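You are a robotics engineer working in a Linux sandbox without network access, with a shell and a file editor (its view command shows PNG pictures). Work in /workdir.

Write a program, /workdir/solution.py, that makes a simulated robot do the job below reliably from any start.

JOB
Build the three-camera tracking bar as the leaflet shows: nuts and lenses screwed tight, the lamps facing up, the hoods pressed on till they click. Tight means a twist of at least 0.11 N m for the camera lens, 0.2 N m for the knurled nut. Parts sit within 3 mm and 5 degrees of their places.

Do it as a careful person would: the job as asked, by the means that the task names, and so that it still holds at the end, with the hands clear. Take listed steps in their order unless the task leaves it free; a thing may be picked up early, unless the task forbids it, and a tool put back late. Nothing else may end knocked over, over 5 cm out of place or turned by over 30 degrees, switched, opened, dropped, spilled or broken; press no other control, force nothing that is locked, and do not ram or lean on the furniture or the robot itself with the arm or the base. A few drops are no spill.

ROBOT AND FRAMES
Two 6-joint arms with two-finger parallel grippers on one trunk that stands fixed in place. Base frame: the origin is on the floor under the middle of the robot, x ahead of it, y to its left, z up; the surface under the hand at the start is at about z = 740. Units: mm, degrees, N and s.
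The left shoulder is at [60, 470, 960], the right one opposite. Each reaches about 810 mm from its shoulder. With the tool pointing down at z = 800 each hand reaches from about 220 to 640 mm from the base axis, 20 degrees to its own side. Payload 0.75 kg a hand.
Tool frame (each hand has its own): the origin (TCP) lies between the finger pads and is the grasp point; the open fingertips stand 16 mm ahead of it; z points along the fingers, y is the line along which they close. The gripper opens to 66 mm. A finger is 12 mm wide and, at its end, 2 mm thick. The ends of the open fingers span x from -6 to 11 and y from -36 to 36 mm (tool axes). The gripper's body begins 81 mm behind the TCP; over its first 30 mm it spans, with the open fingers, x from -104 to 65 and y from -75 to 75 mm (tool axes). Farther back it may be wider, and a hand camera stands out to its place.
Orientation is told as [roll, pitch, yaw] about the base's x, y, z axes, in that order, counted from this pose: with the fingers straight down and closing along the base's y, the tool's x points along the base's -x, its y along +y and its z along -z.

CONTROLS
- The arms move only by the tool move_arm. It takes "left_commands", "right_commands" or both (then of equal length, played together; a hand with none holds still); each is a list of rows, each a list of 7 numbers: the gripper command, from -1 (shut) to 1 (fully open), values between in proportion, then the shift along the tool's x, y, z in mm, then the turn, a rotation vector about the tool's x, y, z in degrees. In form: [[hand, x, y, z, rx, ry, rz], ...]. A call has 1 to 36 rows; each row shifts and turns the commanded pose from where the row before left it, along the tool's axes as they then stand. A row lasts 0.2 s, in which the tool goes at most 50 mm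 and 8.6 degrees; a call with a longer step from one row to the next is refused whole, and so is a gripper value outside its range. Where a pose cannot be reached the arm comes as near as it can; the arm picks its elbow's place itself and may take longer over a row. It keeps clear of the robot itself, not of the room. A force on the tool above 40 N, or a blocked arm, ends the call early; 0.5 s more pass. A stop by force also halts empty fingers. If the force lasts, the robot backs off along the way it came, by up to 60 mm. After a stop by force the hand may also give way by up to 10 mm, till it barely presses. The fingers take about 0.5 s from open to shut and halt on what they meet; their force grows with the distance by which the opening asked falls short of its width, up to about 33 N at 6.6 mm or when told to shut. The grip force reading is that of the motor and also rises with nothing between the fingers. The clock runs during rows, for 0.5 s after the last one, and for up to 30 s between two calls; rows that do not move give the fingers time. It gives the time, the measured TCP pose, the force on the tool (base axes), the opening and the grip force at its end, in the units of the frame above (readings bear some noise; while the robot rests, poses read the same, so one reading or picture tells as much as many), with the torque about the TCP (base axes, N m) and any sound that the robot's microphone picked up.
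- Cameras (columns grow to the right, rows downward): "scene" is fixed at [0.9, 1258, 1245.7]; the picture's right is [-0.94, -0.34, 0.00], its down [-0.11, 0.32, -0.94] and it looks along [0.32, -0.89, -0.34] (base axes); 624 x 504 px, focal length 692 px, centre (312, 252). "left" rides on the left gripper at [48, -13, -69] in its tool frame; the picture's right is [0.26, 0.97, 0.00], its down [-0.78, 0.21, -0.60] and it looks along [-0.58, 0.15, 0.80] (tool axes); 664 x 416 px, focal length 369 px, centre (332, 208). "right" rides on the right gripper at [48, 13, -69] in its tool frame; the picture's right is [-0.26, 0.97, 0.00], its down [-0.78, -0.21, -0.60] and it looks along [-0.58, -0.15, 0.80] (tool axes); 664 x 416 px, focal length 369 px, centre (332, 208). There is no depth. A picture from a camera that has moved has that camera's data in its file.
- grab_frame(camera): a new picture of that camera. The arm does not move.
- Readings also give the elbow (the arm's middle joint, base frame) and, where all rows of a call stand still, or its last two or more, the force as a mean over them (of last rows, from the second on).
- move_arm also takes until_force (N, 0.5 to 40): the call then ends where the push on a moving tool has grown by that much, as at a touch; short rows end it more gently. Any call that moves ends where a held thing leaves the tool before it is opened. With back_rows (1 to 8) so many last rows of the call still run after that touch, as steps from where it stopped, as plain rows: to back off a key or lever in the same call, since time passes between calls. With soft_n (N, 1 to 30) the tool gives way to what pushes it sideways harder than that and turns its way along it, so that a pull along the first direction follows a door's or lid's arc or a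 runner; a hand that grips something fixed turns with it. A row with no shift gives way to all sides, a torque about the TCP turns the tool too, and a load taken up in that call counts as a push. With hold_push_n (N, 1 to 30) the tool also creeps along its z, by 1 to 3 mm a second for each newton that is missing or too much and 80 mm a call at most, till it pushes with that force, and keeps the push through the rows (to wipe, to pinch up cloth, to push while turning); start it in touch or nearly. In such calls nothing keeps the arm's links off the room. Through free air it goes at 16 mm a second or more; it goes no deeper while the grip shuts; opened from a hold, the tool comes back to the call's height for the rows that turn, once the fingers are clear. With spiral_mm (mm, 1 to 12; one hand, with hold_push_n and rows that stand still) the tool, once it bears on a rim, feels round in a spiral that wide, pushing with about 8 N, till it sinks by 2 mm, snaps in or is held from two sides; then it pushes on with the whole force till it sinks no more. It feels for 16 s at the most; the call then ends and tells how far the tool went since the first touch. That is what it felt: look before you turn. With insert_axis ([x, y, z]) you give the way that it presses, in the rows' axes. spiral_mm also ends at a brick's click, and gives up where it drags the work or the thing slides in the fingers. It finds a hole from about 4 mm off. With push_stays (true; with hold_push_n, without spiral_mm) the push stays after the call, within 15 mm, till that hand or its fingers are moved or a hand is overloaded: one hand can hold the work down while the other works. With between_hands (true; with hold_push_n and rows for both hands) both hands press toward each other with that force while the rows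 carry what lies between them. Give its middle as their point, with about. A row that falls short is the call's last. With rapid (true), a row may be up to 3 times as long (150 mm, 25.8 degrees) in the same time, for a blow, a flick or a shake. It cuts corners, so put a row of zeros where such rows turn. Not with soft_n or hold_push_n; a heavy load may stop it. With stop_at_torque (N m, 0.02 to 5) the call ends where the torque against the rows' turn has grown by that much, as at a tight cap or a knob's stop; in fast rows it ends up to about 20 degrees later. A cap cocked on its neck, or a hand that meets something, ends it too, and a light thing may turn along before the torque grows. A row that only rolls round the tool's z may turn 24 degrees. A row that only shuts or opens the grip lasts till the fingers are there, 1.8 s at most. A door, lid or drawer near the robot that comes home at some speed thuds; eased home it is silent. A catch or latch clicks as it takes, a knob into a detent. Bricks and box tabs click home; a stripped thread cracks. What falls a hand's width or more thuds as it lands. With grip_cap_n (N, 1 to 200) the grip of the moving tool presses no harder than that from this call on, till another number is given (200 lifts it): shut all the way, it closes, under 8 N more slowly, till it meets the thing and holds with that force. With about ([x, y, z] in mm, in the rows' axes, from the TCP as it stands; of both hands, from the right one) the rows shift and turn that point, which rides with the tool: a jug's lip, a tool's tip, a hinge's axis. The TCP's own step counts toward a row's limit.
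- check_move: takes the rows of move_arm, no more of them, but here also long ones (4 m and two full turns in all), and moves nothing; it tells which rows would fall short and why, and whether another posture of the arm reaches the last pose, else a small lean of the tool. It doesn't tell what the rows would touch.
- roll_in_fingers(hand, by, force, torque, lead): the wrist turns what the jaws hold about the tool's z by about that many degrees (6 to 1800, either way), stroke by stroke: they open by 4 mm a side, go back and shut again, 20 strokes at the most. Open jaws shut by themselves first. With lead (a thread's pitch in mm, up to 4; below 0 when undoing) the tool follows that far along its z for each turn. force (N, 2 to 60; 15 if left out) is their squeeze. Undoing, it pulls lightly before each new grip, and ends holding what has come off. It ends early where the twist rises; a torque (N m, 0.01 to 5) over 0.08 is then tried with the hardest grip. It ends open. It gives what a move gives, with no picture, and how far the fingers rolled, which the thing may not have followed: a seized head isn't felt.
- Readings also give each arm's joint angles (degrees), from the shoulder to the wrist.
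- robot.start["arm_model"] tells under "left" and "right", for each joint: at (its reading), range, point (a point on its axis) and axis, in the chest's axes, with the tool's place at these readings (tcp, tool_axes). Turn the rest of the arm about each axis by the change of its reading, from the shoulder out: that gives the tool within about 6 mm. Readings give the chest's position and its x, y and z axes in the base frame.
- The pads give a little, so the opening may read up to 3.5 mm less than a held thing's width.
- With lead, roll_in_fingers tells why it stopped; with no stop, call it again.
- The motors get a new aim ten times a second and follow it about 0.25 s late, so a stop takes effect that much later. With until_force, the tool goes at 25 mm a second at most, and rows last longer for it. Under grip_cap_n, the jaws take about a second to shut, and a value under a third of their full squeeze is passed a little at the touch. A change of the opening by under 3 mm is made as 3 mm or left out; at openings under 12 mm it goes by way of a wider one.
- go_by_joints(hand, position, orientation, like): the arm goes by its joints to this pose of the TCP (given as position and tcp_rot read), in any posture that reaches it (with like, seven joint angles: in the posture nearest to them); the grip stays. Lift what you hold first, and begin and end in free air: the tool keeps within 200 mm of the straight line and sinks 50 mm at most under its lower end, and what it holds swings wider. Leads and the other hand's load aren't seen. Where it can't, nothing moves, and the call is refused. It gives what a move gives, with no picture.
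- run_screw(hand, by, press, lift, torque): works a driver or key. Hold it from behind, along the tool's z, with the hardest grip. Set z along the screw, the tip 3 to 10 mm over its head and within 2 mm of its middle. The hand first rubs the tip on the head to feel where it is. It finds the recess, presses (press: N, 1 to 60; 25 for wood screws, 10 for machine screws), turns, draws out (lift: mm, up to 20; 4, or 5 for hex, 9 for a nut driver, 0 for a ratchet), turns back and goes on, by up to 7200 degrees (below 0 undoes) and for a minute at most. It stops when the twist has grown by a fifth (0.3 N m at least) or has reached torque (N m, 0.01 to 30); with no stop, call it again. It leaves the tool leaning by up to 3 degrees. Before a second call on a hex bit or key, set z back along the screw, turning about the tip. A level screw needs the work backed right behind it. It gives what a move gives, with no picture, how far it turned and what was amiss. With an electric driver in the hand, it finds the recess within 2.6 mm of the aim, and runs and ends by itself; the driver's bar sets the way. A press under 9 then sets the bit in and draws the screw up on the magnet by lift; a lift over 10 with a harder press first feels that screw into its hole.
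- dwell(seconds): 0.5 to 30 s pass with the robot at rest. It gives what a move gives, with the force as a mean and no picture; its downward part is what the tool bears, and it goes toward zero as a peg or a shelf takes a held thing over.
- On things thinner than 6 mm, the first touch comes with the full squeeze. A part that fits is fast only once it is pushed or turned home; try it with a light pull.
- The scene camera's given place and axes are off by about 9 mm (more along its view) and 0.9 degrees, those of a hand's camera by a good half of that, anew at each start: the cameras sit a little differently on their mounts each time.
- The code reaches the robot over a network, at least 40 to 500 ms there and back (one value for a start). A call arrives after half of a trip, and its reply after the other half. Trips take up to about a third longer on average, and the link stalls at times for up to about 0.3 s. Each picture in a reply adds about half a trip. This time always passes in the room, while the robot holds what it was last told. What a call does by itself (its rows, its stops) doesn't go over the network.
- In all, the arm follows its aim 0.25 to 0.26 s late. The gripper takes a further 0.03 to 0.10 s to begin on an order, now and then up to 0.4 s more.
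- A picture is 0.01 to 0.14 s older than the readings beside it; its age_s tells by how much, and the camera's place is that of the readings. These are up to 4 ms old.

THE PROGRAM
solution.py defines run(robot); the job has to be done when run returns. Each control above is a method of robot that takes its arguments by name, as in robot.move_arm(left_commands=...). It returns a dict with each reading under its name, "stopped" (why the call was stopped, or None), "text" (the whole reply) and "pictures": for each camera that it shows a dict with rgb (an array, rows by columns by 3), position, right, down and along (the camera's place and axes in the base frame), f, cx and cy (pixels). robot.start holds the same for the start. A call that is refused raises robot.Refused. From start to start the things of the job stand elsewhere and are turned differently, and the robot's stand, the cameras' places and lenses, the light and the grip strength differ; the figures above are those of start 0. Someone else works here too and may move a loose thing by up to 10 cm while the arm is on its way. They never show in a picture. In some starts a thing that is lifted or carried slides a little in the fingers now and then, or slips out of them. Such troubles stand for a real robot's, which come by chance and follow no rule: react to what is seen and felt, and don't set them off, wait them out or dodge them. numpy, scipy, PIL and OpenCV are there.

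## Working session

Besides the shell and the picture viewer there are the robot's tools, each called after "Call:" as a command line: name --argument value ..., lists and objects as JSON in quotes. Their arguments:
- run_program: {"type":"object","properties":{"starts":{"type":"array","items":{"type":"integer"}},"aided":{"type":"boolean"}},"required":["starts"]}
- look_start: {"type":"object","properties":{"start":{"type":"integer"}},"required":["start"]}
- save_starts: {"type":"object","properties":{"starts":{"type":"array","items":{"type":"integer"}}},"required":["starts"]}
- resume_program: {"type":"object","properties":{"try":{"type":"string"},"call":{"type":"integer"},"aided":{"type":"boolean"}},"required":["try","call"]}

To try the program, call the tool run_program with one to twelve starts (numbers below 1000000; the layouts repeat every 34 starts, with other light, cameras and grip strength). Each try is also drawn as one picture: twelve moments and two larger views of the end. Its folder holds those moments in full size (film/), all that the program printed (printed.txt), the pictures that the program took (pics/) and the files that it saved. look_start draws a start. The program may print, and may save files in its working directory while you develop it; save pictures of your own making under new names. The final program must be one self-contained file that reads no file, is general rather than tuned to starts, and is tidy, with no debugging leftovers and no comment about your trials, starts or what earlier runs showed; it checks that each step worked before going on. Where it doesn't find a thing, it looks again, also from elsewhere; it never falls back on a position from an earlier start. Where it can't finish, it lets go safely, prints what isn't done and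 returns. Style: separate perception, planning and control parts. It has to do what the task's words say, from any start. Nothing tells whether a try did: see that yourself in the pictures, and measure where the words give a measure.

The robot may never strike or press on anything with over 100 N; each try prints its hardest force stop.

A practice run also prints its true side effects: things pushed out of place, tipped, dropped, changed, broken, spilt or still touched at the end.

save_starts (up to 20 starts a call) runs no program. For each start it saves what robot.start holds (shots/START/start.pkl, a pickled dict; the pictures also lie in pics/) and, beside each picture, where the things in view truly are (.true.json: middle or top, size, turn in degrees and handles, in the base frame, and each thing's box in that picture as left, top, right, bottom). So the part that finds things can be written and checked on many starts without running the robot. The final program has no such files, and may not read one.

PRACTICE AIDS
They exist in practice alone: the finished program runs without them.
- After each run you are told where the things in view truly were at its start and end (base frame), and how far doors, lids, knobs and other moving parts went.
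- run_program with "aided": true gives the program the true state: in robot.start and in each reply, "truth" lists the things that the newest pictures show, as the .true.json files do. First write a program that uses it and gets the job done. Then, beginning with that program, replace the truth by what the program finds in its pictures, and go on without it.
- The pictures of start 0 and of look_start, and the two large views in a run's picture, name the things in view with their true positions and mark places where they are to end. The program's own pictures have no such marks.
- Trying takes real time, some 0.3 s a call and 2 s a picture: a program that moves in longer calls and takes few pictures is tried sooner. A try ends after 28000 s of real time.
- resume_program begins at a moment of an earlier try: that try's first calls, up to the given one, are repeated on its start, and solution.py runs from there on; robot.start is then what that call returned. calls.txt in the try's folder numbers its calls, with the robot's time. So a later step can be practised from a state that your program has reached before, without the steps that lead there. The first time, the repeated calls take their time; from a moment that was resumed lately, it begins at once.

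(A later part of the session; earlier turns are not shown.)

```bash
cd /workdir && cat src/a_geometry.py src/b_kinematics.py src/c_vision.py
```

```text
import copy
import itertools

import cv2
import numpy as np
from scipy import ndimage, optimize
from scipy.spatial.transform import Rotation


# ======================================================================================
# Geometry
# ======================================================================================

X, Y, Z = np.eye(3)
TOOL_DOWN = np.diag([-1.0, 1.0, -1.0])


def unit(v):
    v = np.asarray(v, float)
    return v / np.maximum(np.linalg.norm(v, axis=-1, keepdims=True), 1e-12)


def turn(rotvec):
    """Rotation matrix of a rotation vector (radians)."""
    return cv2.Rodrigues(np.asarray(rotvec, float).reshape(3))[0]


def turn_about(axis, degrees):
    return turn(unit(axis) * np.radians(degrees))


def rotvec_of(rotation):
    return Rotation.from_matrix(rotation).as_rotvec()


def turn_between(a, b):
    """Shortest rotation that takes direction a to direction b."""
    a, b = unit(a), unit(b)
    axis = np.cross(a, b)
    return turn(unit(axis) * np.arctan2(np.linalg.norm(axis), a @ b))


def angle_between(a, b):
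    return float(np.degrees(np.arccos(np.clip(unit(a) @ unit(b), -1, 1))))


def angle_about(axis, a, b):
    """The turn about a unit axis, in radians, that takes direction a toward direction b."""
    return np.arctan2(np.cross(a, b) @ axis, a @ b - (a @ axis) * (b @ axis))


def wrap(angle, period=360.0):
    return (angle + period / 2) % period - period / 2


def heading(v):
    return float(np.degrees(np.arctan2(v[1], v[0])))


def level(degrees):
    """Horizontal unit vector with this heading."""
    return np.array([np.cos(np.radians(degrees)), np.sin(np.radians(degrees)), 0.0])


def frame(rotation=None, position=(0, 0, 0)):
    pose = np.eye(4)
    if rotation is not None:
        pose[:3, :3] = rotation
    pose[:3, 3] = position
    return pose


def shift(x=0.0, y=0.0, z=0.0):
    return frame(None, (x, y, z))


def moved(pose, by):
    return frame(pose[:3, :3], pose[:3, 3] + by)


def inverse(pose):
    return frame(pose[:3, :3].T, -pose[:3, :3].T @ pose[:3, 3])


def carry(pose, points):
    return np.asarray(points, float) @ pose[:3, :3].T + pose[:3, 3]


def between(a, b, part):
    """The pose that far on the straight way from a to b."""
    return frame(a[:3, :3] @ turn(part * rotvec_of(a[:3, :3].T @ b[:3, :3])), a[:3, 3] + part * (b[:3, 3] - a[:3, 3]))


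def nudge(step):
    """Pose of a six-vector: shift in mm, then rotation vector in radians."""
    return frame(turn(step[3:]), step[:3])


def step_of(pose):
    return np.r_[pose[:3, 3], rotvec_of(pose[:3, :3])]


def adjoint(pose):
    """Takes a small step in the pose's own frame to the frame that the pose is given in."""
    rotation, (x, y, z) = pose[:3, :3], pose[:3, 3]
    cross = np.array([[0, -z, y], [z, 0, -x], [-y, x, 0]])
    return np.block([[rotation, cross @ rotation], [np.zeros((3, 3)), rotation]])


def spread(mm, degrees):
    """Covariance of a pose from standard deviations along and about its axes."""
    return np.diag(np.r_[np.broadcast_to(mm, 3), np.radians(np.broadcast_to(degrees, 3))] ** 2)


def nearest_rotation(matrix):
    u, _, vt = np.linalg.svd(matrix)
    return u @ vt
from a_geometry import *
# ======================================================================================
# Kinematics
# ======================================================================================

WRIST_TO_TCP = 200.0


class Chain:
    """The six joints of one arm, as the robot describes them. Angles are in radians."""

    def __init__(self, model, chest):
        self.listed = [i for i, axis in enumerate(model["axis"]) if np.any(axis)]
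        self.home = self.angles(model["at"])
        self.low, self.high = np.radians(model["range"])[self.listed].T
        self.points = carry(chest, np.array(model["point"])[self.listed])
        self.axes = unit(np.array(model["axis"])[self.listed] @ chest[:3, :3].T)
        self.tool = chest @ frame(nearest_rotation(np.array(model["tool_axes"]).T), model["tcp"])
        self.shoulder = self.points[1]

    def angles(self, readings):
        return np.radians(readings)[self.listed]

    def pose_and_jacobian(self, joints):
        rotation, position = np.eye(3), np.zeros(3)
        axes, points = np.empty((2, 6, 3))
        for i, angle in enumerate(joints - self.home):
            axes[i], points[i] = rotation @ self.axes[i], rotation @ self.points[i] + position
            rotation = rotation @ turn(self.axes[i] * angle)
            position = points[i] - rotation @ self.points[i]
        pose = frame(rotation, position) @ self.tool
        return pose, np.vstack([np.cross(axes, pose[:3, 3] - points).T, axes.T])

    def pose(self, joints):
        return self.pose_and_jacobian(joints)[0]

    def nearest(self, pose, joints):
        """The joint angles that come nearest to a pose, sought from the given ones."""
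        scale = np.repeat([1.0, WRIST_TO_TCP], 3)
        for _ in range(25):
            now, jacobian = self.pose_and_jacobian(joints)
            miss = scale * np.r_[pose[:3, 3] - now[:3, 3], rotvec_of(pose[:3, :3] @ now[:3, :3].T)]
            if np.linalg.norm(miss) < 0.01:
                break
            jacobian *= scale[:, None]
            step = np.linalg.solve(jacobian.T @ jacobian + 4 * np.eye(6), jacobian.T @ miss)
            joints = joints + step / max(1.0, np.abs(step).max() / 0.4)
        return joints

    def stretch(self, pose):
        """How far the wrist is from the shoulder with the tool at this pose."""
        return float(np.linalg.norm(pose[:3, 3] - WRIST_TO_TCP * pose[:3, 2] - self.shoulder))

    def posture(self, pose):
        """Joint angles for a pose with the elbow up and the wrist bent down, or None."""
        wrist = pose[:3, 3] - WRIST_TO_TCP * pose[:3, 2] - self.shoulder
        upper, fore = self.points[2] - self.points[1], self.points[4] - self.points[2]
        a, b, c = np.linalg.norm([upper, fore, wrist], axis=1)
        if not abs(a - b) < c < a + b:
            return None
        ahead, outward = np.cross(self.axes[1], Z), unit(wrist * (1, 1, 0))
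        rise = np.arcsin(wrist[2] / c)
        upper_rise = rise + np.arccos((a * a + c * c - b * b) / (2 * a * c))
        fore_rise = rise - np.arccos((b * b + c * c - a * a) / (2 * b * c))
        forearm = outward * np.cos(fore_rise) + Z * np.sin(fore_rise)
        joints = self.home.copy()
        joints[0] += angle_about(self.axes[0], ahead, outward)
        joints[1] += np.arctan2(upper[2], upper @ ahead) - upper_rise
        joints[2] += np.arctan2(fore[2], fore @ ahead) - fore_rise - (joints[1] - self.home[1])
        joints[3] = angle_about(forearm, -Z, pose[:3, 2]) * np.sign(self.axes[3] @ fore)
        joints[4] = np.radians(angle_between(forearm, pose[:3, 2]))
        now, jacobian = self.pose_and_jacobian(joints)
        joints[5] = wrap(joints[5] + angle_about(jacobian[3:, 5], now[:3, 0], pose[:3, 0]), 2 * np.pi)
        usable = joints[4] > np.radians(12) and abs(joints[3]) < np.radians(110) and self.allows(joints)
        return self.nearest(pose, joints) if usable else None

    def allows(self, joints, margin=np.radians([9, 2.5, 5, 9, 9, 9])):
        return bool(np.all(joints > self.low + margin) and np.all(joints < self.high - margin))


def orientation(roll, pitch, yaw):
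    """The tool's axes for angles as the robot tells them."""
    return Rotation.from_euler("xyz", (roll, pitch, yaw), degrees=True).as_matrix() @ TOOL_DOWN


def hand_axes(yaw, lean=0.0):
    """Tool axes with the hand camera facing along yaw, and the fingers leaning that way by lean."""
    return turn_about(Z, yaw) @ turn_about(Y, -lean) @ TOOL_DOWN
from a_geometry import *
# ======================================================================================
# Perception: pictures, edge models and their fitting
# ======================================================================================

TABLE = 740.0
TABLE_NEAR, TABLE_FAR, TABLE_SIDE = 225.0, 790.0, 640.0    # the part of the table where things may lie

RED, GREEN, BLUE, LIGHT, ANY = range(5)      # what changes across an edge
CUE_STEP = np.array([0.10, 0.06, 0.05, 0.22, 0.10])    # a clear change of each cue


def outside(excess):
    """Signed distance to a solid, from how far points lie beyond each pair of its faces."""
    return np.linalg.norm(np.maximum(excess, 0), axis=1) + np.minimum(excess.max(1), 0)


class Box:
    def __init__(self, size, bottom, top, at=(0.0, 0.0)):
        half = np.broadcast_to(size, 2) / 2
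        self.low = np.r_[np.subtract(at, half), bottom]
        self.high = np.r_[np.add(at, half), top]

    def shifted(self, by):
        return Box((self.high - self.low)[:2], self.low[2] + by[2], self.high[2] + by[2],
                   (self.high + self.low)[:2] / 2 + by[:2])

    def span(self, eye, rays):
        """Where each ray from the eye enters and leaves, in lengths of the ray."""
        rays = np.where(np.abs(rays) < 1e-9, 1e-9, rays)
        a, b = (self.low - eye) / rays, (self.high - eye) / rays
        return np.minimum(a, b).max(1), np.maximum(a, b).min(1)

    def corners(self):
        return np.array(list(itertools.product(*zip(self.low, self.high))))

    def distance(self, points):
        return outside(np.maximum(self.low - points, points - self.high))


class Cylinder:
    def __init__(self, diameter, bottom, top, at=(0.0, 0.0)):
        self.radius, self.bottom, self.top, self.at = diameter / 2, bottom, top, np.array(at, float)

    def shifted(self, by):
        return Cylinder(2 * self.radius, self.bottom + by[2], self.top + by[2], self.at + by[:2])

    def span(self, eye, rays):
        offset, flat = eye[:2] - self.at, rays[:, :2]
        a, b = np.maximum((flat ** 2).sum(1), 1e-12), flat @ offset
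        root = b * b - a * (offset @ offset - self.radius ** 2)
        width = np.sqrt(np.maximum(root, 0))
        rise = np.where(np.abs(rays[:, 2]) < 1e-9, 1e-9, rays[:, 2])
        low, high = (self.bottom - eye[2]) / rise, (self.top - eye[2]) / rise
        enter = np.maximum((-b - width) / a, np.minimum(low, high))
        leave = np.minimum((-b + width) / a, np.maximum(low, high))
        return enter, np.where(root > 0, leave, enter - 1)

    def corners(self):
        return np.array([np.r_[self.at, z] + self.radius * level(angle)
                         for angle in range(0, 360, 30) for z in (self.bottom, self.top)])

    def distance(self, points):
        return outside(np.c_[np.linalg.norm(points[:, :2] - self.at, axis=1) - self.radius,
                             np.maximum(self.bottom - points[:, 2], points[:, 2] - self.top)])


class Shape:
    """A part as the cameras see it: solids that hide things, and points along its edges.

    Each edge point has a tangent, a direction to its inner side, and two cues: one for when it
    is seen against the part itself and one for when it is on the outline. A cue is (channel,
    sign of the inner side), or None where that edge is of no use.
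    """

    def __init__(self, outline):
        self.outline = outline
        self.solids, self.barrels = [], []
        self.points, self.tangents, self.inwards = np.zeros((3, 0, 3))
        self.cues = np.zeros((0, 4), int)

    def solid(self, body, *holes):
        self.solids.append((body, holes))

    def include(self, other, x, z):
        """Adds another shape, fitted at this place along and above this one's origin."""
        by = np.array([x, 0.0, z])
        self.solids += [(body.shifted(by), [hole.shifted(by) for hole in holes]) for body, holes in other.solids]
        self.barrels += [(radius, at + by[:2], heights + z, cues) for radius, at, heights, cues in other.barrels]
        self.points = np.vstack([self.points, other.points + by])
        self.tangents = np.vstack([self.tangents, other.tangents])
        self.inwards = np.vstack([self.inwards, other.inwards])
        self.cues = np.vstack([self.cues, other.cues])

    def _cues(self, cue, outline, count):
        outline = self.outline if outline == "same" else outline
        return np.tile([*(cue or (-1, 0)), *(outline or (-1, 0))], (count, 1))

    def _add(self, points, tangents, inwards, cue, outline):
        self.points = np.vstack([self.points, points])
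        self.tangents = np.vstack([self.tangents, np.broadcast_to(tangents, points.shape)])
        self.inwards = np.vstack([self.inwards, np.broadcast_to(inwards, points.shape)])
        self.cues = np.vstack([self.cues, self._cues(cue, outline, len(points))])

    def line(self, a, b, inward, cue=None, outline="same", gap=2.5):
        a, b = np.array(a, float), np.array(b, float)
        count = max(2, round(np.linalg.norm(b - a) / gap))
        part = (np.arange(count)[:, None] + 0.5) / count
        self._add(a + part * (b - a), unit(b - a), unit(inward), cue, outline)

    def rectangle(self, size, z, cue=None, at=(0, 0), slope=0.0, corner=1.0, **options):
        half, middle = np.broadcast_to(size, 2) / 2, np.r_[at, z]
        for out, along, reach, length in ((X, Y, *half), (Y, X, *half[::-1])):
            for side in (-1, 1):
                mid, arm = middle + side * reach * out, (length - corner) * along
                self.line(mid - arm, mid + arm, slope * Z - side * out, cue, **options)

    def uprights(self, size, bottom, top, cue=None, **options):
        half = np.broadcast_to(size, 2) / 2
        for sx, sy in ((1, 1), (1, -1), (-1, 1), (-1, -1)):
            x, y = half * (sx, sy)
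            self.line((x, y, bottom), (x, y, top), (-sx, -sy, 0), cue, **options)

    def circle(self, diameter, z, cue=None, at=(0, 0), slope=0.0, outline="same", count=40, hole=False):
        angle = np.arange(count) * 2 * np.pi / count
        out = np.c_[np.cos(angle), np.sin(angle), np.zeros(count)]
        self._add(np.r_[at, z] + out * diameter / 2, np.cross(Z, out), unit(slope * Z + (out if hole else -out)),
                  cue, outline)

    def barrel(self, diameter, bottom, top, cue=None, at=(0, 0), outline="same", count=8):
        heights = bottom + (np.arange(count) + 0.5) / count * (top - bottom)
        self.barrels.append((diameter / 2, np.array(at, float), heights, self._cues(cue, outline, count)))

    def blocks(self, eye, rays, before=np.inf):
        """Which rays from the eye (in the part's frame) meet it before that length."""
        blocked = np.zeros(len(rays), bool)
        for body, holes in self.solids:
            enter, leave = body.span(eye, rays)
            enter, leave = np.maximum(enter, 0), np.minimum(leave, before)
            hit = leave > enter
            for hole in holes if hit.any() else ():
                hole_enter, hole_leave = hole.span(eye, rays)
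                hit &= ~((hole_enter <= enter + 1e-6) & (hole_leave >= leave - 1e-6))
            blocked |= hit
        return blocked

    def distance(self, points):
        return np.min([body.distance(points) for body, _ in self.solids], axis=0)

    def seen_from(self, eye):
        """The visible edge points: (points, tangents, inward directions, channels, signs)."""
        lists = [[self.points], [self.tangents], [self.inwards], [self.cues]]
        for radius, at, heights, cues in self.barrels:
            offset = eye[:2] - at
            distance = np.linalg.norm(offset)
            for side in (-1, 1) if distance > 1.05 * radius else ():
                out = level(heading(offset) + side * np.degrees(np.arccos(radius / distance)))
                points = np.r_[at, 0] + radius * out + heights[:, None] * Z
                for collected, new in zip(lists, (points, Z + 0 * points, 0 * points - out, cues)):
                    collected.append(new)
        points, tangents, inwards, cues = map(np.vstack, lists)
        rays = points - eye
        across = unit(np.cross(rays, tangents))
        across *= np.sign((across * inwards).sum(1, keepdims=True) + 1e-9)
        short = 1 - 0.4 / np.linalg.norm(rays, axis=1)
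        visible = ~self.blocks(eye, rays - 0.1 * across, short)
        on_outline = ~self.blocks(eye, rays - 0.6 * across)
        cue = np.where(on_outline[:, None], cues[:, 2:], cues[:, :2])
        keep = visible & (cue[:, 0] >= 0)
        return points[keep], tangents[keep], across[keep], cue[keep, 0], cue[keep, 1]


def over_table(points, margin=0.0):
    x, y = points[..., 0], points[..., 1]
    return (x > TABLE_NEAR + margin) & (x < TABLE_FAR - margin) & (np.abs(y) < TABLE_SIDE - margin)


def grown(mask, margin):
    return cv2.dilate(mask.astype(np.uint8), cv2.getStructuringElement(cv2.MORPH_ELLIPSE, (2 * margin + 1,) * 2)) > 0


def camera_pose(shot):
    return frame(nearest_rotation(np.array([shot["right"], shot["down"], shot["along"]], float).T), shot["position"])


class Picture:
    """One picture of a hand camera, in colours relative to the table's, and the camera's true pose."""

    def __init__(self, shot, pose, hulls=()):
        """hulls are the corners, in the base frame, of things that ride along in front of the camera."""
        self.f, self.centre = shot["f"], np.array([shot["cx"], shot["cy"]]) - 0.5
        self.height, self.width = shot["rgb"].shape[:2]
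        self.pose = pose
        self.free = ~self.covered(hulls, 5)
        self.colour = cv2.GaussianBlur(np.float32(shot["rgb"] / self.table_colour(shot["rgb"])), (0, 0), 0.8)
        self.layers = self.colour @ np.float32([(1, -0.5, -0.5), (-0.5, 1, -0.5), (-0.5, -0.5, 1), (1, 1, 1)]).T
        self.light = self.layers[..., LIGHT] / 3
        self.tints = self.layers[..., :3].transpose(2, 0, 1) / (3 * self.light + 0.25)

    def placed(self, pose):
        """This picture, with a better knowledge of the camera's pose."""
        self.pose = pose
        return self

    def table_colour(self, rgb):
        """The colour of the bare table: the largest light area where the table should be."""
        rows, columns = np.mgrid[:self.height:4, :self.width:4].reshape(2, -1)
        free = self.free[rows, columns]
        placed = free & over_table(self.on_plane(np.c_[columns, rows], TABLE), 100)
        pixels = rgb[rows, columns][placed if placed.sum() > 500 else free] + 1.0
        return np.median(pixels[pixels[:, 1] > 0.75 * np.percentile(pixels[:, 1], 93)], axis=0)

    def covered(self, hulls, margin=0):
        """The pixels that these convex bodies cover, each given by its corners."""
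        mask = np.zeros((self.height, self.width), np.uint8)
        for hull in hulls:
            corners = carry(inverse(self.pose), hull)
            near, far = corners[corners[:, 2] < 3], corners[corners[:, 2] >= 3]
            cuts = [a + (b - a) * (3 - a[2]) / (b[2] - a[2]) for a in near for b in far]
            if len(far):
                pixels = self.pixels(np.vstack([far] + cuts)).round().astype(np.int32)
                cv2.fillConvexPoly(mask, cv2.convexHull(pixels), 1)
        return grown(mask, margin)

    def on_plane(self, pixels, z):
        """Where the rays through these pixels meet a level plane."""
        rays = self.rays(pixels) @ self.pose[:3, :3].T
        return self.pose[:3, 3] + rays * (z - self.pose[2, 3]) / np.minimum(rays[..., 2:], -1e-3)

    def pixels_of(self, points):
        return self.pixels(carry(inverse(self.pose), points))

    def pixels(self, points):
        """Pixels of points given in the camera's frame."""
        return points[..., :2] / np.maximum(points[..., 2:], 1e-3) * self.f + self.centre

    def rays(self, pixels):
        pixels = np.asarray(pixels, float)
        return np.concatenate([(pixels - self.centre) / self.f, np.ones_like(pixels[..., :1])], -1)

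    def usable(self, pixels):
        column, row = np.round(pixels).astype(int).T
        inside = (column >= 3) & (column < self.width - 3) & (row >= 3) & (row < self.height - 3)
        return inside & self.free[row.clip(0, self.height - 1), column.clip(0, self.width - 1)]

    def sample(self, pixels):
        pixels = pixels.astype(np.float32)
        return cv2.remap(self.layers, pixels[..., 0], pixels[..., 1], cv2.INTER_LINEAR, borderMode=cv2.BORDER_REPLICATE)


class Edges:
    """The edges of a shape as they fall in a picture, with the shape at a pose in the camera's frame."""

    def __init__(self, picture, shape, pose, hidden_by=()):
        points, tangents, inwards, channels, signs = shape.seen_from(inverse(pose)[:3, 3])
        seen = carry(pose, points)
        pixels = picture.pixels(seen)
        keep = (seen[:, 2] > 20) & picture.usable(pixels.clip(-9, 9999))
        for other, other_pose in hidden_by:
            back = inverse(other_pose)
            keep &= ~other.blocks(back[:3, 3], seen @ back[:3, :3].T, 0.99)
        along = unit(picture.pixels(carry(pose, points + 0.1 * tangents)) - pixels)
        inner = picture.pixels(carry(pose, points + 0.1 * inwards)) - pixels
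        normals = along[:, ::-1] * (1, -1)
        normals *= np.sign((normals * inner).sum(1, keepdims=True) + 1e-12)
        self.picture, self.points, self.pixels = picture, points[keep], pixels[keep]
        self.normals, self.channels, self.signs = normals[keep], channels[keep], signs[keep]
        self.share = keep.sum() / max(len(keep), 1)

    def strengths(self, reach):
        """How clear an edge of the right kind is at each whole pixel along each normal."""
        steps = np.arange(-reach - 1, reach + 2)
        line = self.pixels[:, None] + steps[None, :, None] * self.normals[:, None]
        side = self.normals[:, None, ::-1] * (1, -1)
        profiles = sum(self.picture.sample(line + k * side) for k in (-1.2, 0, 1.2)).transpose(2, 0, 1) / 3
        brightness = ndimage.uniform_filter1d(profiles[LIGHT], 15, axis=1, mode="nearest")[:, 1:-1] + 0.25
        slopes = (profiles[..., 2:] - profiles[..., :-2]) / brightness
        mixed = np.sqrt(9 * (slopes[:3] ** 2).sum(0) + slopes[3] ** 2)
        slopes = np.concatenate([slopes, mixed[None]])[self.channels, np.arange(len(line))]
        signs = np.where(self.channels == ANY, 1, self.signs)
        return slopes * (signs / CUE_STEP[self.channels])[:, None]

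    def match(self, reach):
        """Offset along each normal to the likeliest edge, and that edge's strength."""
        strength = self.strengths(reach + 1)
        left, mid, right = strength[:, :-2], strength[:, 1:-1], strength[:, 2:]
        steps = np.arange(-reach, reach + 1)
        merit = np.where((mid >= left) & (mid > right), np.sqrt(mid.clip(0, 3)), 0)
        best = (merit * np.exp(-(steps / reach) ** 2)).argmax(1)
        left, mid, right, merit = (a[np.arange(len(best)), best] for a in (left, mid, right, merit))
        offsets = steps[best] + ((left - right) / np.minimum(left - 2 * mid + right, -1e-6) / 2).clip(-0.5, 0.5)
        open_view = self.picture.usable(self.pixels + offsets[:, None] * self.normals)
        return offsets, merit ** 2 * open_view

    def best_slide(self, reach, step=2):
        """The shift in the picture, up to reach pixels, at which most edges fall on edges."""
        strength = ndimage.maximum_filter1d(self.strengths(int(1.42 * reach) + 2).clip(0, 1), step + 1, axis=1)
        steps = np.arange(-reach, reach + 1, step)
        slides = np.stack(np.meshgrid(steps, steps), -1).reshape(-1, 2)
        index = np.round(self.normals @ slides.T).astype(int) + strength.shape[1] // 2
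        merit = np.take_along_axis(strength, index, 1).mean(0)
        return slides[(merit * (1 - 0.1 * (slides ** 2).sum(1) / reach ** 2)).argmax()]

    def jacobian(self, pose):
        """Where the points fall along their normals at this pose, and how a step of it moves them."""
        seen = carry(pose, self.points)
        offsets = ((self.picture.pixels(seen) - self.pixels) * self.normals).sum(1)
        slope = np.c_[self.normals, -(self.normals * seen[:, :2]).sum(1) / seen[:, 2]]
        slope = (slope * self.picture.f / seen[:, 2:]) @ pose[:3, :3]
        return offsets, np.hstack([slope, np.cross(self.points, slope)])


class Fit:
    """A shape's fitted pose. Of its edge points, count (a share of all) are in view, and support agree."""

    def __init__(self, pose, information=None, support=0.0, count=0, share=0.0):
        self.pose, self.support, self.count, self.share = pose, support, count, share
        self.information = np.zeros((6, 6)) if information is None else information


def fit_shape(picture, shape, guess, doubt, slide=0, reaches=(8, 5, 3, 3), hidden_by=()):
    """Fits a shape's edges to a picture. guess is in the camera's frame, doubt its covariance."""
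    pose, prior = guess, np.linalg.inv(doubt)
    for round_, reach in enumerate(((slide,) if slide else ()) + tuple(reaches)):
        edges = Edges(picture, shape, pose, hidden_by)
        if len(edges.points) < 12:
            return Fit(guess)
        if slide and round_ == 0:
            wanted, clear = edges.normals @ edges.best_slide(slide), np.ones(len(edges.points))
        else:
            wanted, clear = edges.match(reach)
        trust = clear.clip(0, 1) * (clear > 0.2) * min(1.0, 60 / len(clear))
        for scale in (reach, reach / 2, reach / 3, reach / 4):
            offsets, jacobian = edges.jacobian(pose)
            miss = wanted - offsets
            weights = trust / (1 + (miss / scale) ** 2) ** 2
            information = jacobian.T @ (jacobian * weights[:, None])
            pull = jacobian.T @ (weights * miss) + prior @ step_of(inverse(pose) @ guess)
            pose = pose @ nudge(np.linalg.solve(information + prior, pull))
    agreed = (np.abs(wanted - edges.jacobian(pose)[0]) < 1.3) * (2 * clear).clip(0, 1)
    return Fit(pose, information, float(agreed.mean()), len(agreed), edges.share)
```

```bash
cd /workdir && cat src/d_parts.py src/e_finding.py src/f_world.py
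```

```text
from c_vision import *
# ======================================================================================
# Perception: the parts' looks and measures (mm; a part's origin is the middle of its foot)
# ======================================================================================

STATIONS = (-160.0, 0.0, 160.0)          # pockets, along the chassis
STUDS = (-80.0, 80.0)
BOARDS = (-116.0, -44.0, 44.0, 116.0)    # green circuit boards


def chassis_shape():
    shape = Shape((RED, 1))
    shape.solid(Box((420.6, 68.6), 3.3, 11))
    shape.solid(Box((420.6, 68.6), 3.3, 15.3), Box((411, 58.8), -1, 99))
    shape.rectangle((420.6, 68.6), 15.3, slope=-1, gap=4)
    shape.rectangle((420.6, 68.6), 3.3, slope=1, gap=4)
    for x in STATIONS:
        shape.solid(Box(41.7, 11, 18.1, (x, 0)), Box(34.2, -1, 99, (x, 0)))
        shape.solid(Box(41.7, 11, 19.7, (x, 0)), Box(37.3, -1, 99, (x, 0)))
        shape.rectangle(41.7, 19.7, (RED, -1), (x, 0), outline=None)
        shape.rectangle(34.2, 18.1, (RED, 1), (x, 0))
    for x in BOARDS:
        shape.rectangle((32.1, 24.3), 11.6, (GREEN, 1), (x, 0))
    for x in STUDS:
        shape.solid(Cylinder(14, 11, 40.5, (x, 0)))
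        shape.solid(Cylinder(8.3, 11, 59, (x, 0)))
    return shape


def cover_shape():
    shape = Shape((LIGHT, -1))
    shape.solid(Box((410, 57.8), 0, 32.9))
    shape.rectangle((410, 57.8), 32.9, (ANY, 1), slope=-1, gap=4)
    shape.rectangle((410, 57.8), 0, slope=1, gap=4)
    shape.uprights((410, 57.8), 0, 32.9)
    for x in STATIONS:
        shape.solid(Cylinder(46.5, 32.9, 35.7, (x, 0)), Cylinder(44.4, 0, 99, (x, 0)))
        shape.circle(31.2, 33, (ANY, 1), (x, 0))
    for x in STUDS:
        shape.circle(9, 33, (LIGHT, -1), (x, 0), count=16)
    return shape


def camera_shape():
    shape = Shape((ANY, 1))
    shape.solid(Box(33.6, 0, 28.2))
    shape.solid(Box(31.6, 0, 29.4))
    shape.solid(Cylinder(19.8, 0, 35.8))
    shape.rectangle(33.6, 28.2, (ANY, 1), corner=3, slope=-1)
    shape.rectangle(33.6, 0.2, corner=3, slope=1)
    shape.circle(12.7, 37, (BLUE, 1), outline=(BLUE, 1))
    shape.circle(19.8, 35.8, (ANY, 1), count=24)
    return shape


def nut_shape():
    shape = Shape((ANY, 1))
    shape.solid(Cylinder(26.5, 5.8, 15.6))
    shape.circle(26.5, 15.6, (ANY, 1), slope=-1)
    shape.circle(26.5, 5.8, slope=1)
    shape.circle(8.2, 16, (LIGHT, -1), count=20)
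    shape.barrel(26.5, 6.8, 14.6, count=5)
    return shape


def lens_shape():
    shape = Shape((LIGHT, -1))
    shape.solid(Cylinder(26.8, 0.4, 33.7))
    shape.circle(26.8, 0.4, slope=1)
    shape.circle(26.8, 33.7, slope=-1)
    shape.barrel(26.8, 1, 12.7)
    shape.barrel(27.7, 17, 31)
    shape.circle(27.1, 13.9, (LIGHT, 1), slope=100, outline=None)
    shape.circle(27.1, 15.7, (LIGHT, 1), slope=-100, outline=None)
    shape.circle(20, 33.8, (BLUE, 1))
    return shape


def tube_shape(cue, outer, inner, height):
    shape = Shape((cue, 1))
    shape.solid(Cylinder(outer, 0, height), Cylinder(inner, -1, 99))
    shape.circle(outer, height, slope=-1, count=60)
    shape.circle(outer, 0, slope=1, count=60)
    shape.barrel(outer, 0, height)
    shape.circle(inner, height, (cue, 1), count=48, hole=True)
    shape.circle(inner, 0, slope=1, count=48, hole=True)
    return shape


def fingers_shape(opening):
    """The finger tips' outline in the tool frame."""
    shape = Shape((LIGHT, -1))
    for side in (-1, 1):
        far, near = (np.array([x, side * opening / 2, 17.2]) for x in (-0.8, 9.1))
        outer = near + side * 2.17 * Y
        shape.line(far + 0.7 * X, near - 0.7 * X, (0, side, -1), (LIGHT, -1), gap=0.7)
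        shape.line(far - Z / 2, far + 40 * np.array([-0.362, side * 0.1, -1]), (1, side, 0), (LIGHT, -1), gap=1.5)
        shape.line(outer - Z / 2, outer + 30 * np.array([0.195, side * 0.428, -1]), (-1, -side * 0.2, -0.3),
                   (LIGHT, -1), gap=1.5)
    return shape


FINGER_HULLS = (np.array([(-0.8, 0, 17.2), (9.1, 0, 17.2), (9.1, 2.2, 17.2), (-0.8, 2.2, 17.2),
                          (-22.5, 6, -43), (20.8, 4, -43), (20.8, 28, -43), (-22.5, 28, -43)]),
                np.array([(x, y, z) for x, z in ((20, -36), (28.5, -47), (28.5, -60), (-20, -60), (-20, -36))
                          for y in (5, 32)]))


def finger_hulls(tool, opening):
    return [carry(tool, (hull + opening / 2 * Y) * (1, side, 1)) for side in (-1, 1) for hull in FINGER_HULLS]


def red(picture):
    return picture.tints[RED] > 0.12


def green(picture):
    return grown(picture.tints[GREEN] > 0.045, 1)


def slate(picture):
    return (picture.tints[BLUE] > 0.045) & (picture.light < 0.55)


def black(picture):
    return (picture.light < 0.42) & (np.abs(picture.tints).max(0) < 0.07)


def silver(picture):
    return (cv2.GaussianBlur(picture.tints[BLUE], (0, 0), 1) > 0.018) & (picture.light > 0.45)


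def bare(picture):
    return (cv2.GaussianBlur(picture.tints[BLUE], (0, 0), 1) < 0.014) & (np.abs(picture.tints).max(0) < 0.05)


class Kind:
    """A kind of part.

    width is what the fingers close on, with their tips at the height tip over its foot. It looks the
    same after a turn by period (0: it is round), and can rest on the table at the tilts in rests.
    """

    def __init__(self, name, count, shape, colour, width, height, tip, period=0, rests=(0,)):
        self.name, self.count, self.shape, self.colour = name, count, shape, colour
        self.width, self.height, self.tip, self.period, self.rests = width, height, tip, period, rests
        self.long = period == 180

    def resting(self, place, yaw, tilt=0):
        """The pose of such a part with its middle over this place on the table."""
        rise = (self.width if tilt == 90 else self.height) / 2
        return frame(turn_about(Z, yaw) @ turn_about(Y, tilt), (*place[:2], TABLE + rise)) @ shift(z=-self.height / 2)


CHASSIS = Kind("chassis", 1, chassis_shape(), red, 68.6, 15, 12.5, period=180)
COVER = Kind("cover", 1, cover_shape(), slate, 57.8, 33, 11, period=180)
CAMERA = Kind("camera", 3, camera_shape(), silver, 33.6, 37, 14, period=90)
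NUT = Kind("nut", 2, nut_shape(), silver, 26.5, 16, 3)
LENS = Kind("lens", 3, lens_shape(), black, 27.2, 34, 15, rests=(90, 0))
RING = Kind("lamp ring", 3, tube_shape(GREEN, 42.6, 29.9, 9.5), green, 42.6, 9.5, 2.5)
HOOD = Kind("hood", 3, tube_shape(RED, 54.6, 47.2, 34.4), red, 54.6, 34.4, 14)
SMALL_KINDS = (HOOD, RING, LENS, CAMERA, NUT)
from b_kinematics import *
from d_parts import *
# ======================================================================================
# Perception: finding things in a picture
# ======================================================================================

GOOD_SUPPORT = 0.66


def on_table(x, y, yaw):
    return frame(turn_about(Z, yaw), (x, y, TABLE))


def blobs(mask, least=12):
    """Middle, area and mask of each connected patch."""
    count, labels, stats, middles = cv2.connectedComponentsWithStats(mask.astype(np.uint8))
    return [(middles[i], stats[i, cv2.CC_STAT_AREA], labels == i) for i in range(1, count)
            if stats[i, cv2.CC_STAT_AREA] >= least]


def outline(picture, shape, pose, margin=0):
    """The pixels that a shape covers, holes included."""
    return picture.covered([carry(pose, body.corners()) for body, _ in shape.solids], margin)


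def sight(picture, shape, guess, doubt, axes=np.eye(3), slide=0.0, hidden_by=(), **options):
    """Fits a shape near a pose; guess and result are in the base frame, doubt is along axes, slide in mm."""
    back, own = inverse(picture.pose), np.kron(np.eye(2), guess[:3, :3].T @ axes)
    distance = max(shape.distance(inverse(back @ guess)[None, :3, 3])[0], 60)
    fit = fit_shape(picture, shape, back @ guess, own @ doubt @ own.T, int(slide * picture.f / distance),
                    hidden_by=[(other, back @ pose) for other, pose in hidden_by], **options)
    fit.pose, fit.distance = picture.pose @ fit.pose, distance
    return fit


def resting_poses(kind, place):
    for tilt in kind.rests:
        for yaw in range(0, 360, 45) if tilt == 90 else range(0, max(kind.period, 1), 30):
            yield kind.resting(place, yaw, tilt)


def find_small(picture, kind, wanted, hidden_by):
    """Fits a part of this kind to each patch of its colour among the wanted pixels."""
    for middle, area, patch in blobs(kind.colour(picture) & wanted, 40):
        place = picture.on_plane(middle, TABLE + kind.height * (0.85 if kind.colour is silver else 0.5))
        distance = np.linalg.norm(place - picture.pose[:3, 3])
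        size = area * (distance / picture.f / kind.width) ** 2
        if not (over_table(place) and distance < 520 and 0.2 < size < 3.5):
            continue
        fit = max((sight(picture, kind.shape, guess, spread((8, 8, 2), (0.4, 0.4, 25)), slide=14, hidden_by=hidden_by)
                   for guess in resting_poses(kind, place)), key=lambda fit: fit.support * min(fit.share, 0.7))
        inside = outline(picture, kind.shape, fit.pose, 2)
        around = grown(inside, 10) & ~inside & wanted
        if (fit.support > GOOD_SUPPORT and fit.share > 0.6 and inside[patch].mean() > 0.7
                and bare(picture)[around].sum() > 0.6 * around.sum()):
            yield fit


def find_long(picture, shape, colour, height, wanted, hidden_by):
    """Fits the cover or the bar to a long patch of its colour, of which one end must be in view."""
    length, fits = np.ptp(shape.points[:, 0]), []
    for _, _, patch in blobs(colour(picture) & wanted, 1500):
        points = picture.on_plane(np.argwhere(patch)[::5, ::-1], TABLE + height)
        if over_table(points).mean() < 0.8:
            continue
        middle, sides, angle = cv2.minAreaRect(np.float32(points[:, :2]))
        pose = on_table(*middle, 90 + wrap(angle + 90 * (sides[1] > sides[0]) - 90, 180))
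        for end in (-1, 1) if 130 < max(sides) < length + 90 else ():
            fits.append(sight(picture, shape, pose @ shift(x=end * (length - max(sides)) / 2),
                              spread((12, 12, 2), (0.4, 0.4, 6)), slide=20, hidden_by=hidden_by,
                              reaches=(12, 8, 5, 3, 3)))
    fits = [fit for fit in fits if fit.support > 0.82 and fit.share > 0.4]
    return max(fits, key=lambda fit: fit.support ** 3 * fit.share, default=None)


def find_chassis(picture):
    """Fits the bare chassis from pairs of its green boards; needs only a rough camera pose."""
    eye, fits = picture.pose[:3, 3], []
    boards = [picture.on_plane(middle, TABLE + 11.6)
              for middle, _, patch in blobs((picture.tints[GREEN] > 0.08) & picture.free, 40)
              if red(picture)[grown(patch, 5) & ~patch].mean() > 0.2]
    for a, b in itertools.combinations(sorted(boards, key=lambda point: point[1]), 2):
        for first, second in zip(BOARDS, BOARDS[1:]):
            scale = (second - first) / np.linalg.norm(b - a)
            if 0.8 < scale < 1.25:
                guess = frame(turn_about(Z, heading(b - a)), eye + scale * (a - eye)) @ shift(-first, 0, -11.6)
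                fits.append(fit_shape(picture, CHASSIS.shape, inverse(picture.pose) @ guess,
                                      spread(15, 5), reaches=(14, 9, 5, 3, 3)))
    fits = [fit for fit in fits if fit.support > 0.75 and fit.count > 150]
    return max(fits, key=lambda fit: fit.support ** 3 * fit.count, default=None)


def find_fingers(picture, mount, opening):
    """Fits the finger tips, which tells how the camera really sits on the hand."""
    picture = copy.copy(picture)
    picture.free = np.ones_like(picture.free)
    doubt = adjoint(mount) @ spread((4, 4, 8), 0.3) @ adjoint(mount).T
    fit = fit_shape(picture, fingers_shape(opening), inverse(mount), doubt, reaches=(60, 40, 25, 12, 6, 3, 3))
    return fit if fit.support > 0.8 else None


def misfit(fit, pose, noise):
    """How far a pose in the camera's frame is from a fit, in standard deviations."""
    covariance = np.linalg.inv(4 * fit.information + 1e-6 * np.eye(6)) + noise
    return np.linalg.solve(np.linalg.cholesky(covariance), step_of(inverse(fit.pose) @ pose))


class Calibration:
    """What an arm's readings leave out: each joint's offset and the camera's true place on the hand."""

    def __init__(self, chain, given_mount):
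        self.chain, self.given_mount = chain, given_mount
        self.finger_fits, self.sightings = [], []
        self.set(np.zeros(12))

    DOUBT = np.r_[np.radians([1.2, 0.8, 0.8, 3, 1.5, 4]), 4, 4, 8, np.radians([0.35] * 3)]

    def set(self, values):
        self.values, self.offsets, self.mount = values, values[:6], self.given_mount @ nudge(values[6:])

    def tool(self, joints):
        return self.chain.pose(joints + self.offsets)

    def misfits(self, places):
        """All misfits of this arm's pictures, with the chassis at these places."""
        found = [self.values / self.DOUBT]
        found += [misfit(fit, inverse(self.mount), spread(0.3, 0.1)) for fit in self.finger_fits]
        for joints, fit, place in self.sightings:
            lever = adjoint(inverse(self.mount @ fit.pose))
            seen = inverse(self.tool(joints) @ self.mount) @ places[place]
            found.append(misfit(fit, seen, lever @ spread(0.7, 0.25) @ lever.T))
        return np.concatenate(found)


def calibrate(calibrations):
    """Adjusts the arms' calibrations together, so that all their views of the chassis agree."""
    starts = {}
    for calibration in calibrations:
        for joints, fit, place in calibration.sightings:
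            pose = calibration.tool(joints) @ calibration.mount @ fit.pose
            starts[place] = (*pose[:2, 3], heading(pose[:3, 0]))
    scale = np.r_[np.tile(Calibration.DOUBT, len(calibrations)), np.ones(3 * len(starts))]

    def misfits(values):
        own, shared = np.split(values * scale, [12 * len(calibrations)])
        places = {place: on_table(*value) for place, value in zip(starts, shared.reshape(-1, 3))}
        for calibration, value in zip(calibrations, own.reshape(-1, 12)):
            calibration.set(value)
        return np.concatenate([calibration.misfits(places) for calibration in calibrations])

    values = np.concatenate([calibration.values for calibration in calibrations] + list(starts.values())) / scale
    return misfits(optimize.least_squares(misfits, values, loss="soft_l1", f_scale=2.0, max_nfev=20).x)
from e_finding import *
import copy
# ======================================================================================
# Perception: what is where on the table
# ======================================================================================


class Thing:
    """A part, or the bar as built so far, where it was last seen; fresh if in the newest picture."""

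    def __init__(self, kind, pose, seen_from=np.inf):
        self.kind, self.shape, self.pose, self.seen_from = kind, kind.shape, pose, seen_from
        self.original, self.fresh = self, True

    @property
    def middle(self):
        return carry(self.pose, self.kind.height / 2 * Z)

    @property
    def tilt(self):
        return angle_between(self.pose[:3, 2], Z)

    @property
    def lying(self):
        return 45 < self.tilt < 135

    @property
    def radius(self):
        """Of the patch of table that it covers."""
        return np.hypot(self.kind.width, self.kind.height if self.lying else self.kind.width * (self.kind.period > 0)) / 2

    def levelled(self):
        """Its pose, turned about its middle into the nearest way of resting."""
        axis = self.pose[:3, 2]
        rest = axis * (1, 1, 0) if self.lying else Z * np.sign(axis[2])
        return frame(turn_between(axis, rest) @ self.pose[:3, :3], self.middle) @ shift(z=-self.kind.height / 2)

    def distance(self, points):
        return self.shape.distance(carry(inverse(self.pose), points))

    def at(self, pose):
        """The same thing, imagined at another pose."""
        twin = copy.copy(self)
        twin.pose = pose
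        return twin


class World:
    """The bar, the loose parts and how well each bit of the table has been searched."""

    CELLS = np.array([(x, y, TABLE + 15) for x in range(260, 780, 20) for y in range(-620, 621, 20)])

    def __init__(self):
        self.bar = Thing(CHASSIS, None)
        self.bar.shape = chassis_shape()
        self.parts, self.fitted = [], []
        self.unsearched = np.ones(len(self.CELLS))
        self.nearest_x = np.inf

    @property
    def things(self):
        return ([] if self.bar.pose is None else [self.bar]) + self.parts

    def loose(self, kind):
        return [part for part in self.parts if part.kind is kind]

    def fitted_count(self, kind):
        return sum(slot.kind is kind for slot in self.fitted)

    def missing(self):
        """The kinds of which not all parts are accounted for."""
        return [CHASSIS] * (self.bar.pose is None) + [kind for kind in (COVER, *SMALL_KINDS)
                                                      if len(self.loose(kind)) + self.fitted_count(kind) < kind.count]

    def fit(self, part, slot):
        """The part now belongs to the bar."""
        self.parts.remove(part)
        self.fitted.append(slot)
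        self.bar.shape.include(part.shape, slot.x, slot.seat)

    def lose(self, thing):
        """The thing is not where it was; it is likeliest to be found near there."""
        self.unsearched = np.maximum(self.unsearched, 0.05 + 3 * np.exp(
            -(np.linalg.norm(self.CELLS[:, :2] - thing.middle[:2], axis=1) / 130) ** 2))
        if thing is self.bar:
            thing.pose = None
        else:
            self.parts.remove(thing.original)

    def in_front(self, picture, thing):
        """The shapes and poses of the things that may hide this one."""
        line = np.linspace(thing.middle, picture.pose[:3, 3], 20)
        return [(other.shape, other.pose) for other in self.things
                if other is not thing and (thing.kind.long or other.distance(line).min() < 40)]

    def notice(self, picture, held=None):
        """Takes in a picture: checks the things that it should show, and looks for others."""
        wanted = picture.free.copy()
        for thing in self.things:
            if thing is held or self.confirm(picture, thing):
                wanted &= ~outline(picture, thing.shape, thing.pose, 4)
        hiders = [(thing.shape, thing.pose) for thing in self.things]
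        if self.bar.pose is None:
            colour, height = (slate, 35) if self.fitted_count(COVER) else (red, 12)
            fit = find_long(picture, self.bar.shape, colour, height, wanted, hiders)
            if fit:
                self.bar.pose, self.bar.seen_from, self.bar.fresh = fit.pose, fit.distance, True
                wanted &= ~outline(picture, self.bar.shape, fit.pose, 4)
        for kind in (COVER, *SMALL_KINDS):
            if self.fitted_count(kind) == kind.count:
                continue
            hiders = [(thing.shape, thing.pose) for thing in self.things if thing.kind.long or thing is held]
            fits = ([find_long(picture, kind.shape, slate, 22, wanted, hiders)] if kind is COVER
                    else find_small(picture, kind, wanted, hiders))
            for fit in filter(None, fits):
                self.add(Thing(kind, fit.pose, fit.distance), held)
                wanted &= ~outline(picture, kind.shape, fit.pose, 4)
        self.unsearched[self.in_view(picture, picture.pose)] *= 0.2

    def add(self, new, held):
        for old in list(self.parts):
            overlap = np.linalg.norm(old.middle - new.middle) < (old.kind.width + new.kind.width) / 2.5
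            if old is not held and (overlap or old.kind is new.kind is COVER):
                self.parts.remove(old)
        self.parts.append(new)
        self.nearest_x = min(self.nearest_x, new.middle[0])

    def confirm(self, picture, thing):
        """Measures a thing anew if it is in view. False if the picture doesn't bear its pose out."""
        long, thing.fresh = thing.kind.long, False
        guess, hiders = thing.levelled(), self.in_front(picture, thing)
        back = inverse(picture.pose)
        edges = Edges(picture, thing.shape, back @ guess, [(shape, back @ pose) for shape, pose in hiders])
        if (len(edges.points) < 60 if long else edges.share < 0.45) or thing.distance(picture.pose[None, :3, 3]) > 480:
            return True
        if thing is self.bar:
            guess[2, 3] = TABLE
        guesses = [guess]
        if thing.lying:
            guesses.append(guess @ frame(turn_about(Y, 180), thing.kind.height * Z))
        doubt = spread((4, 4, 2), (0.4, 0.4, 1.5 if long else 6))
        fit = max((sight(picture, thing.shape, guess, doubt, slide=slide, hidden_by=hiders)
                   for guess in guesses for slide in (0, 12)), key=lambda fit: fit.support)
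        if fit.support > GOOD_SUPPORT:
            if fit.distance < max(250, thing.seen_from):
                thing.pose, thing.seen_from, thing.fresh = fit.pose, fit.distance, True
            return True
        pixels = outline(picture, thing.shape, thing.pose) & picture.free
        for shape, pose in hiders:
            pixels &= ~outline(picture, shape, pose, 3)
        if long and fit.support < 0.45 and fit.count > 100 or pixels.sum() > 100 and thing.kind.colour(picture)[pixels].mean() < 0.12:
            self.lose(thing)
        return False

    def in_view(self, picture, camera):
        """Which cells a picture like this one shows well, taken with the camera at that pose."""
        seen = carry(inverse(camera), self.CELLS)
        distance, pixels = np.linalg.norm(seen, axis=1), picture.pixels(seen).clip(-99, 9999)
        shown = (distance < 470) & (camera[2, 3] - TABLE > 0.55 * distance)
        for step in ((20, 0), (-20, 0), (0, 20), (0, -20)):
            shown &= picture.usable(pixels + step)
        return shown
```

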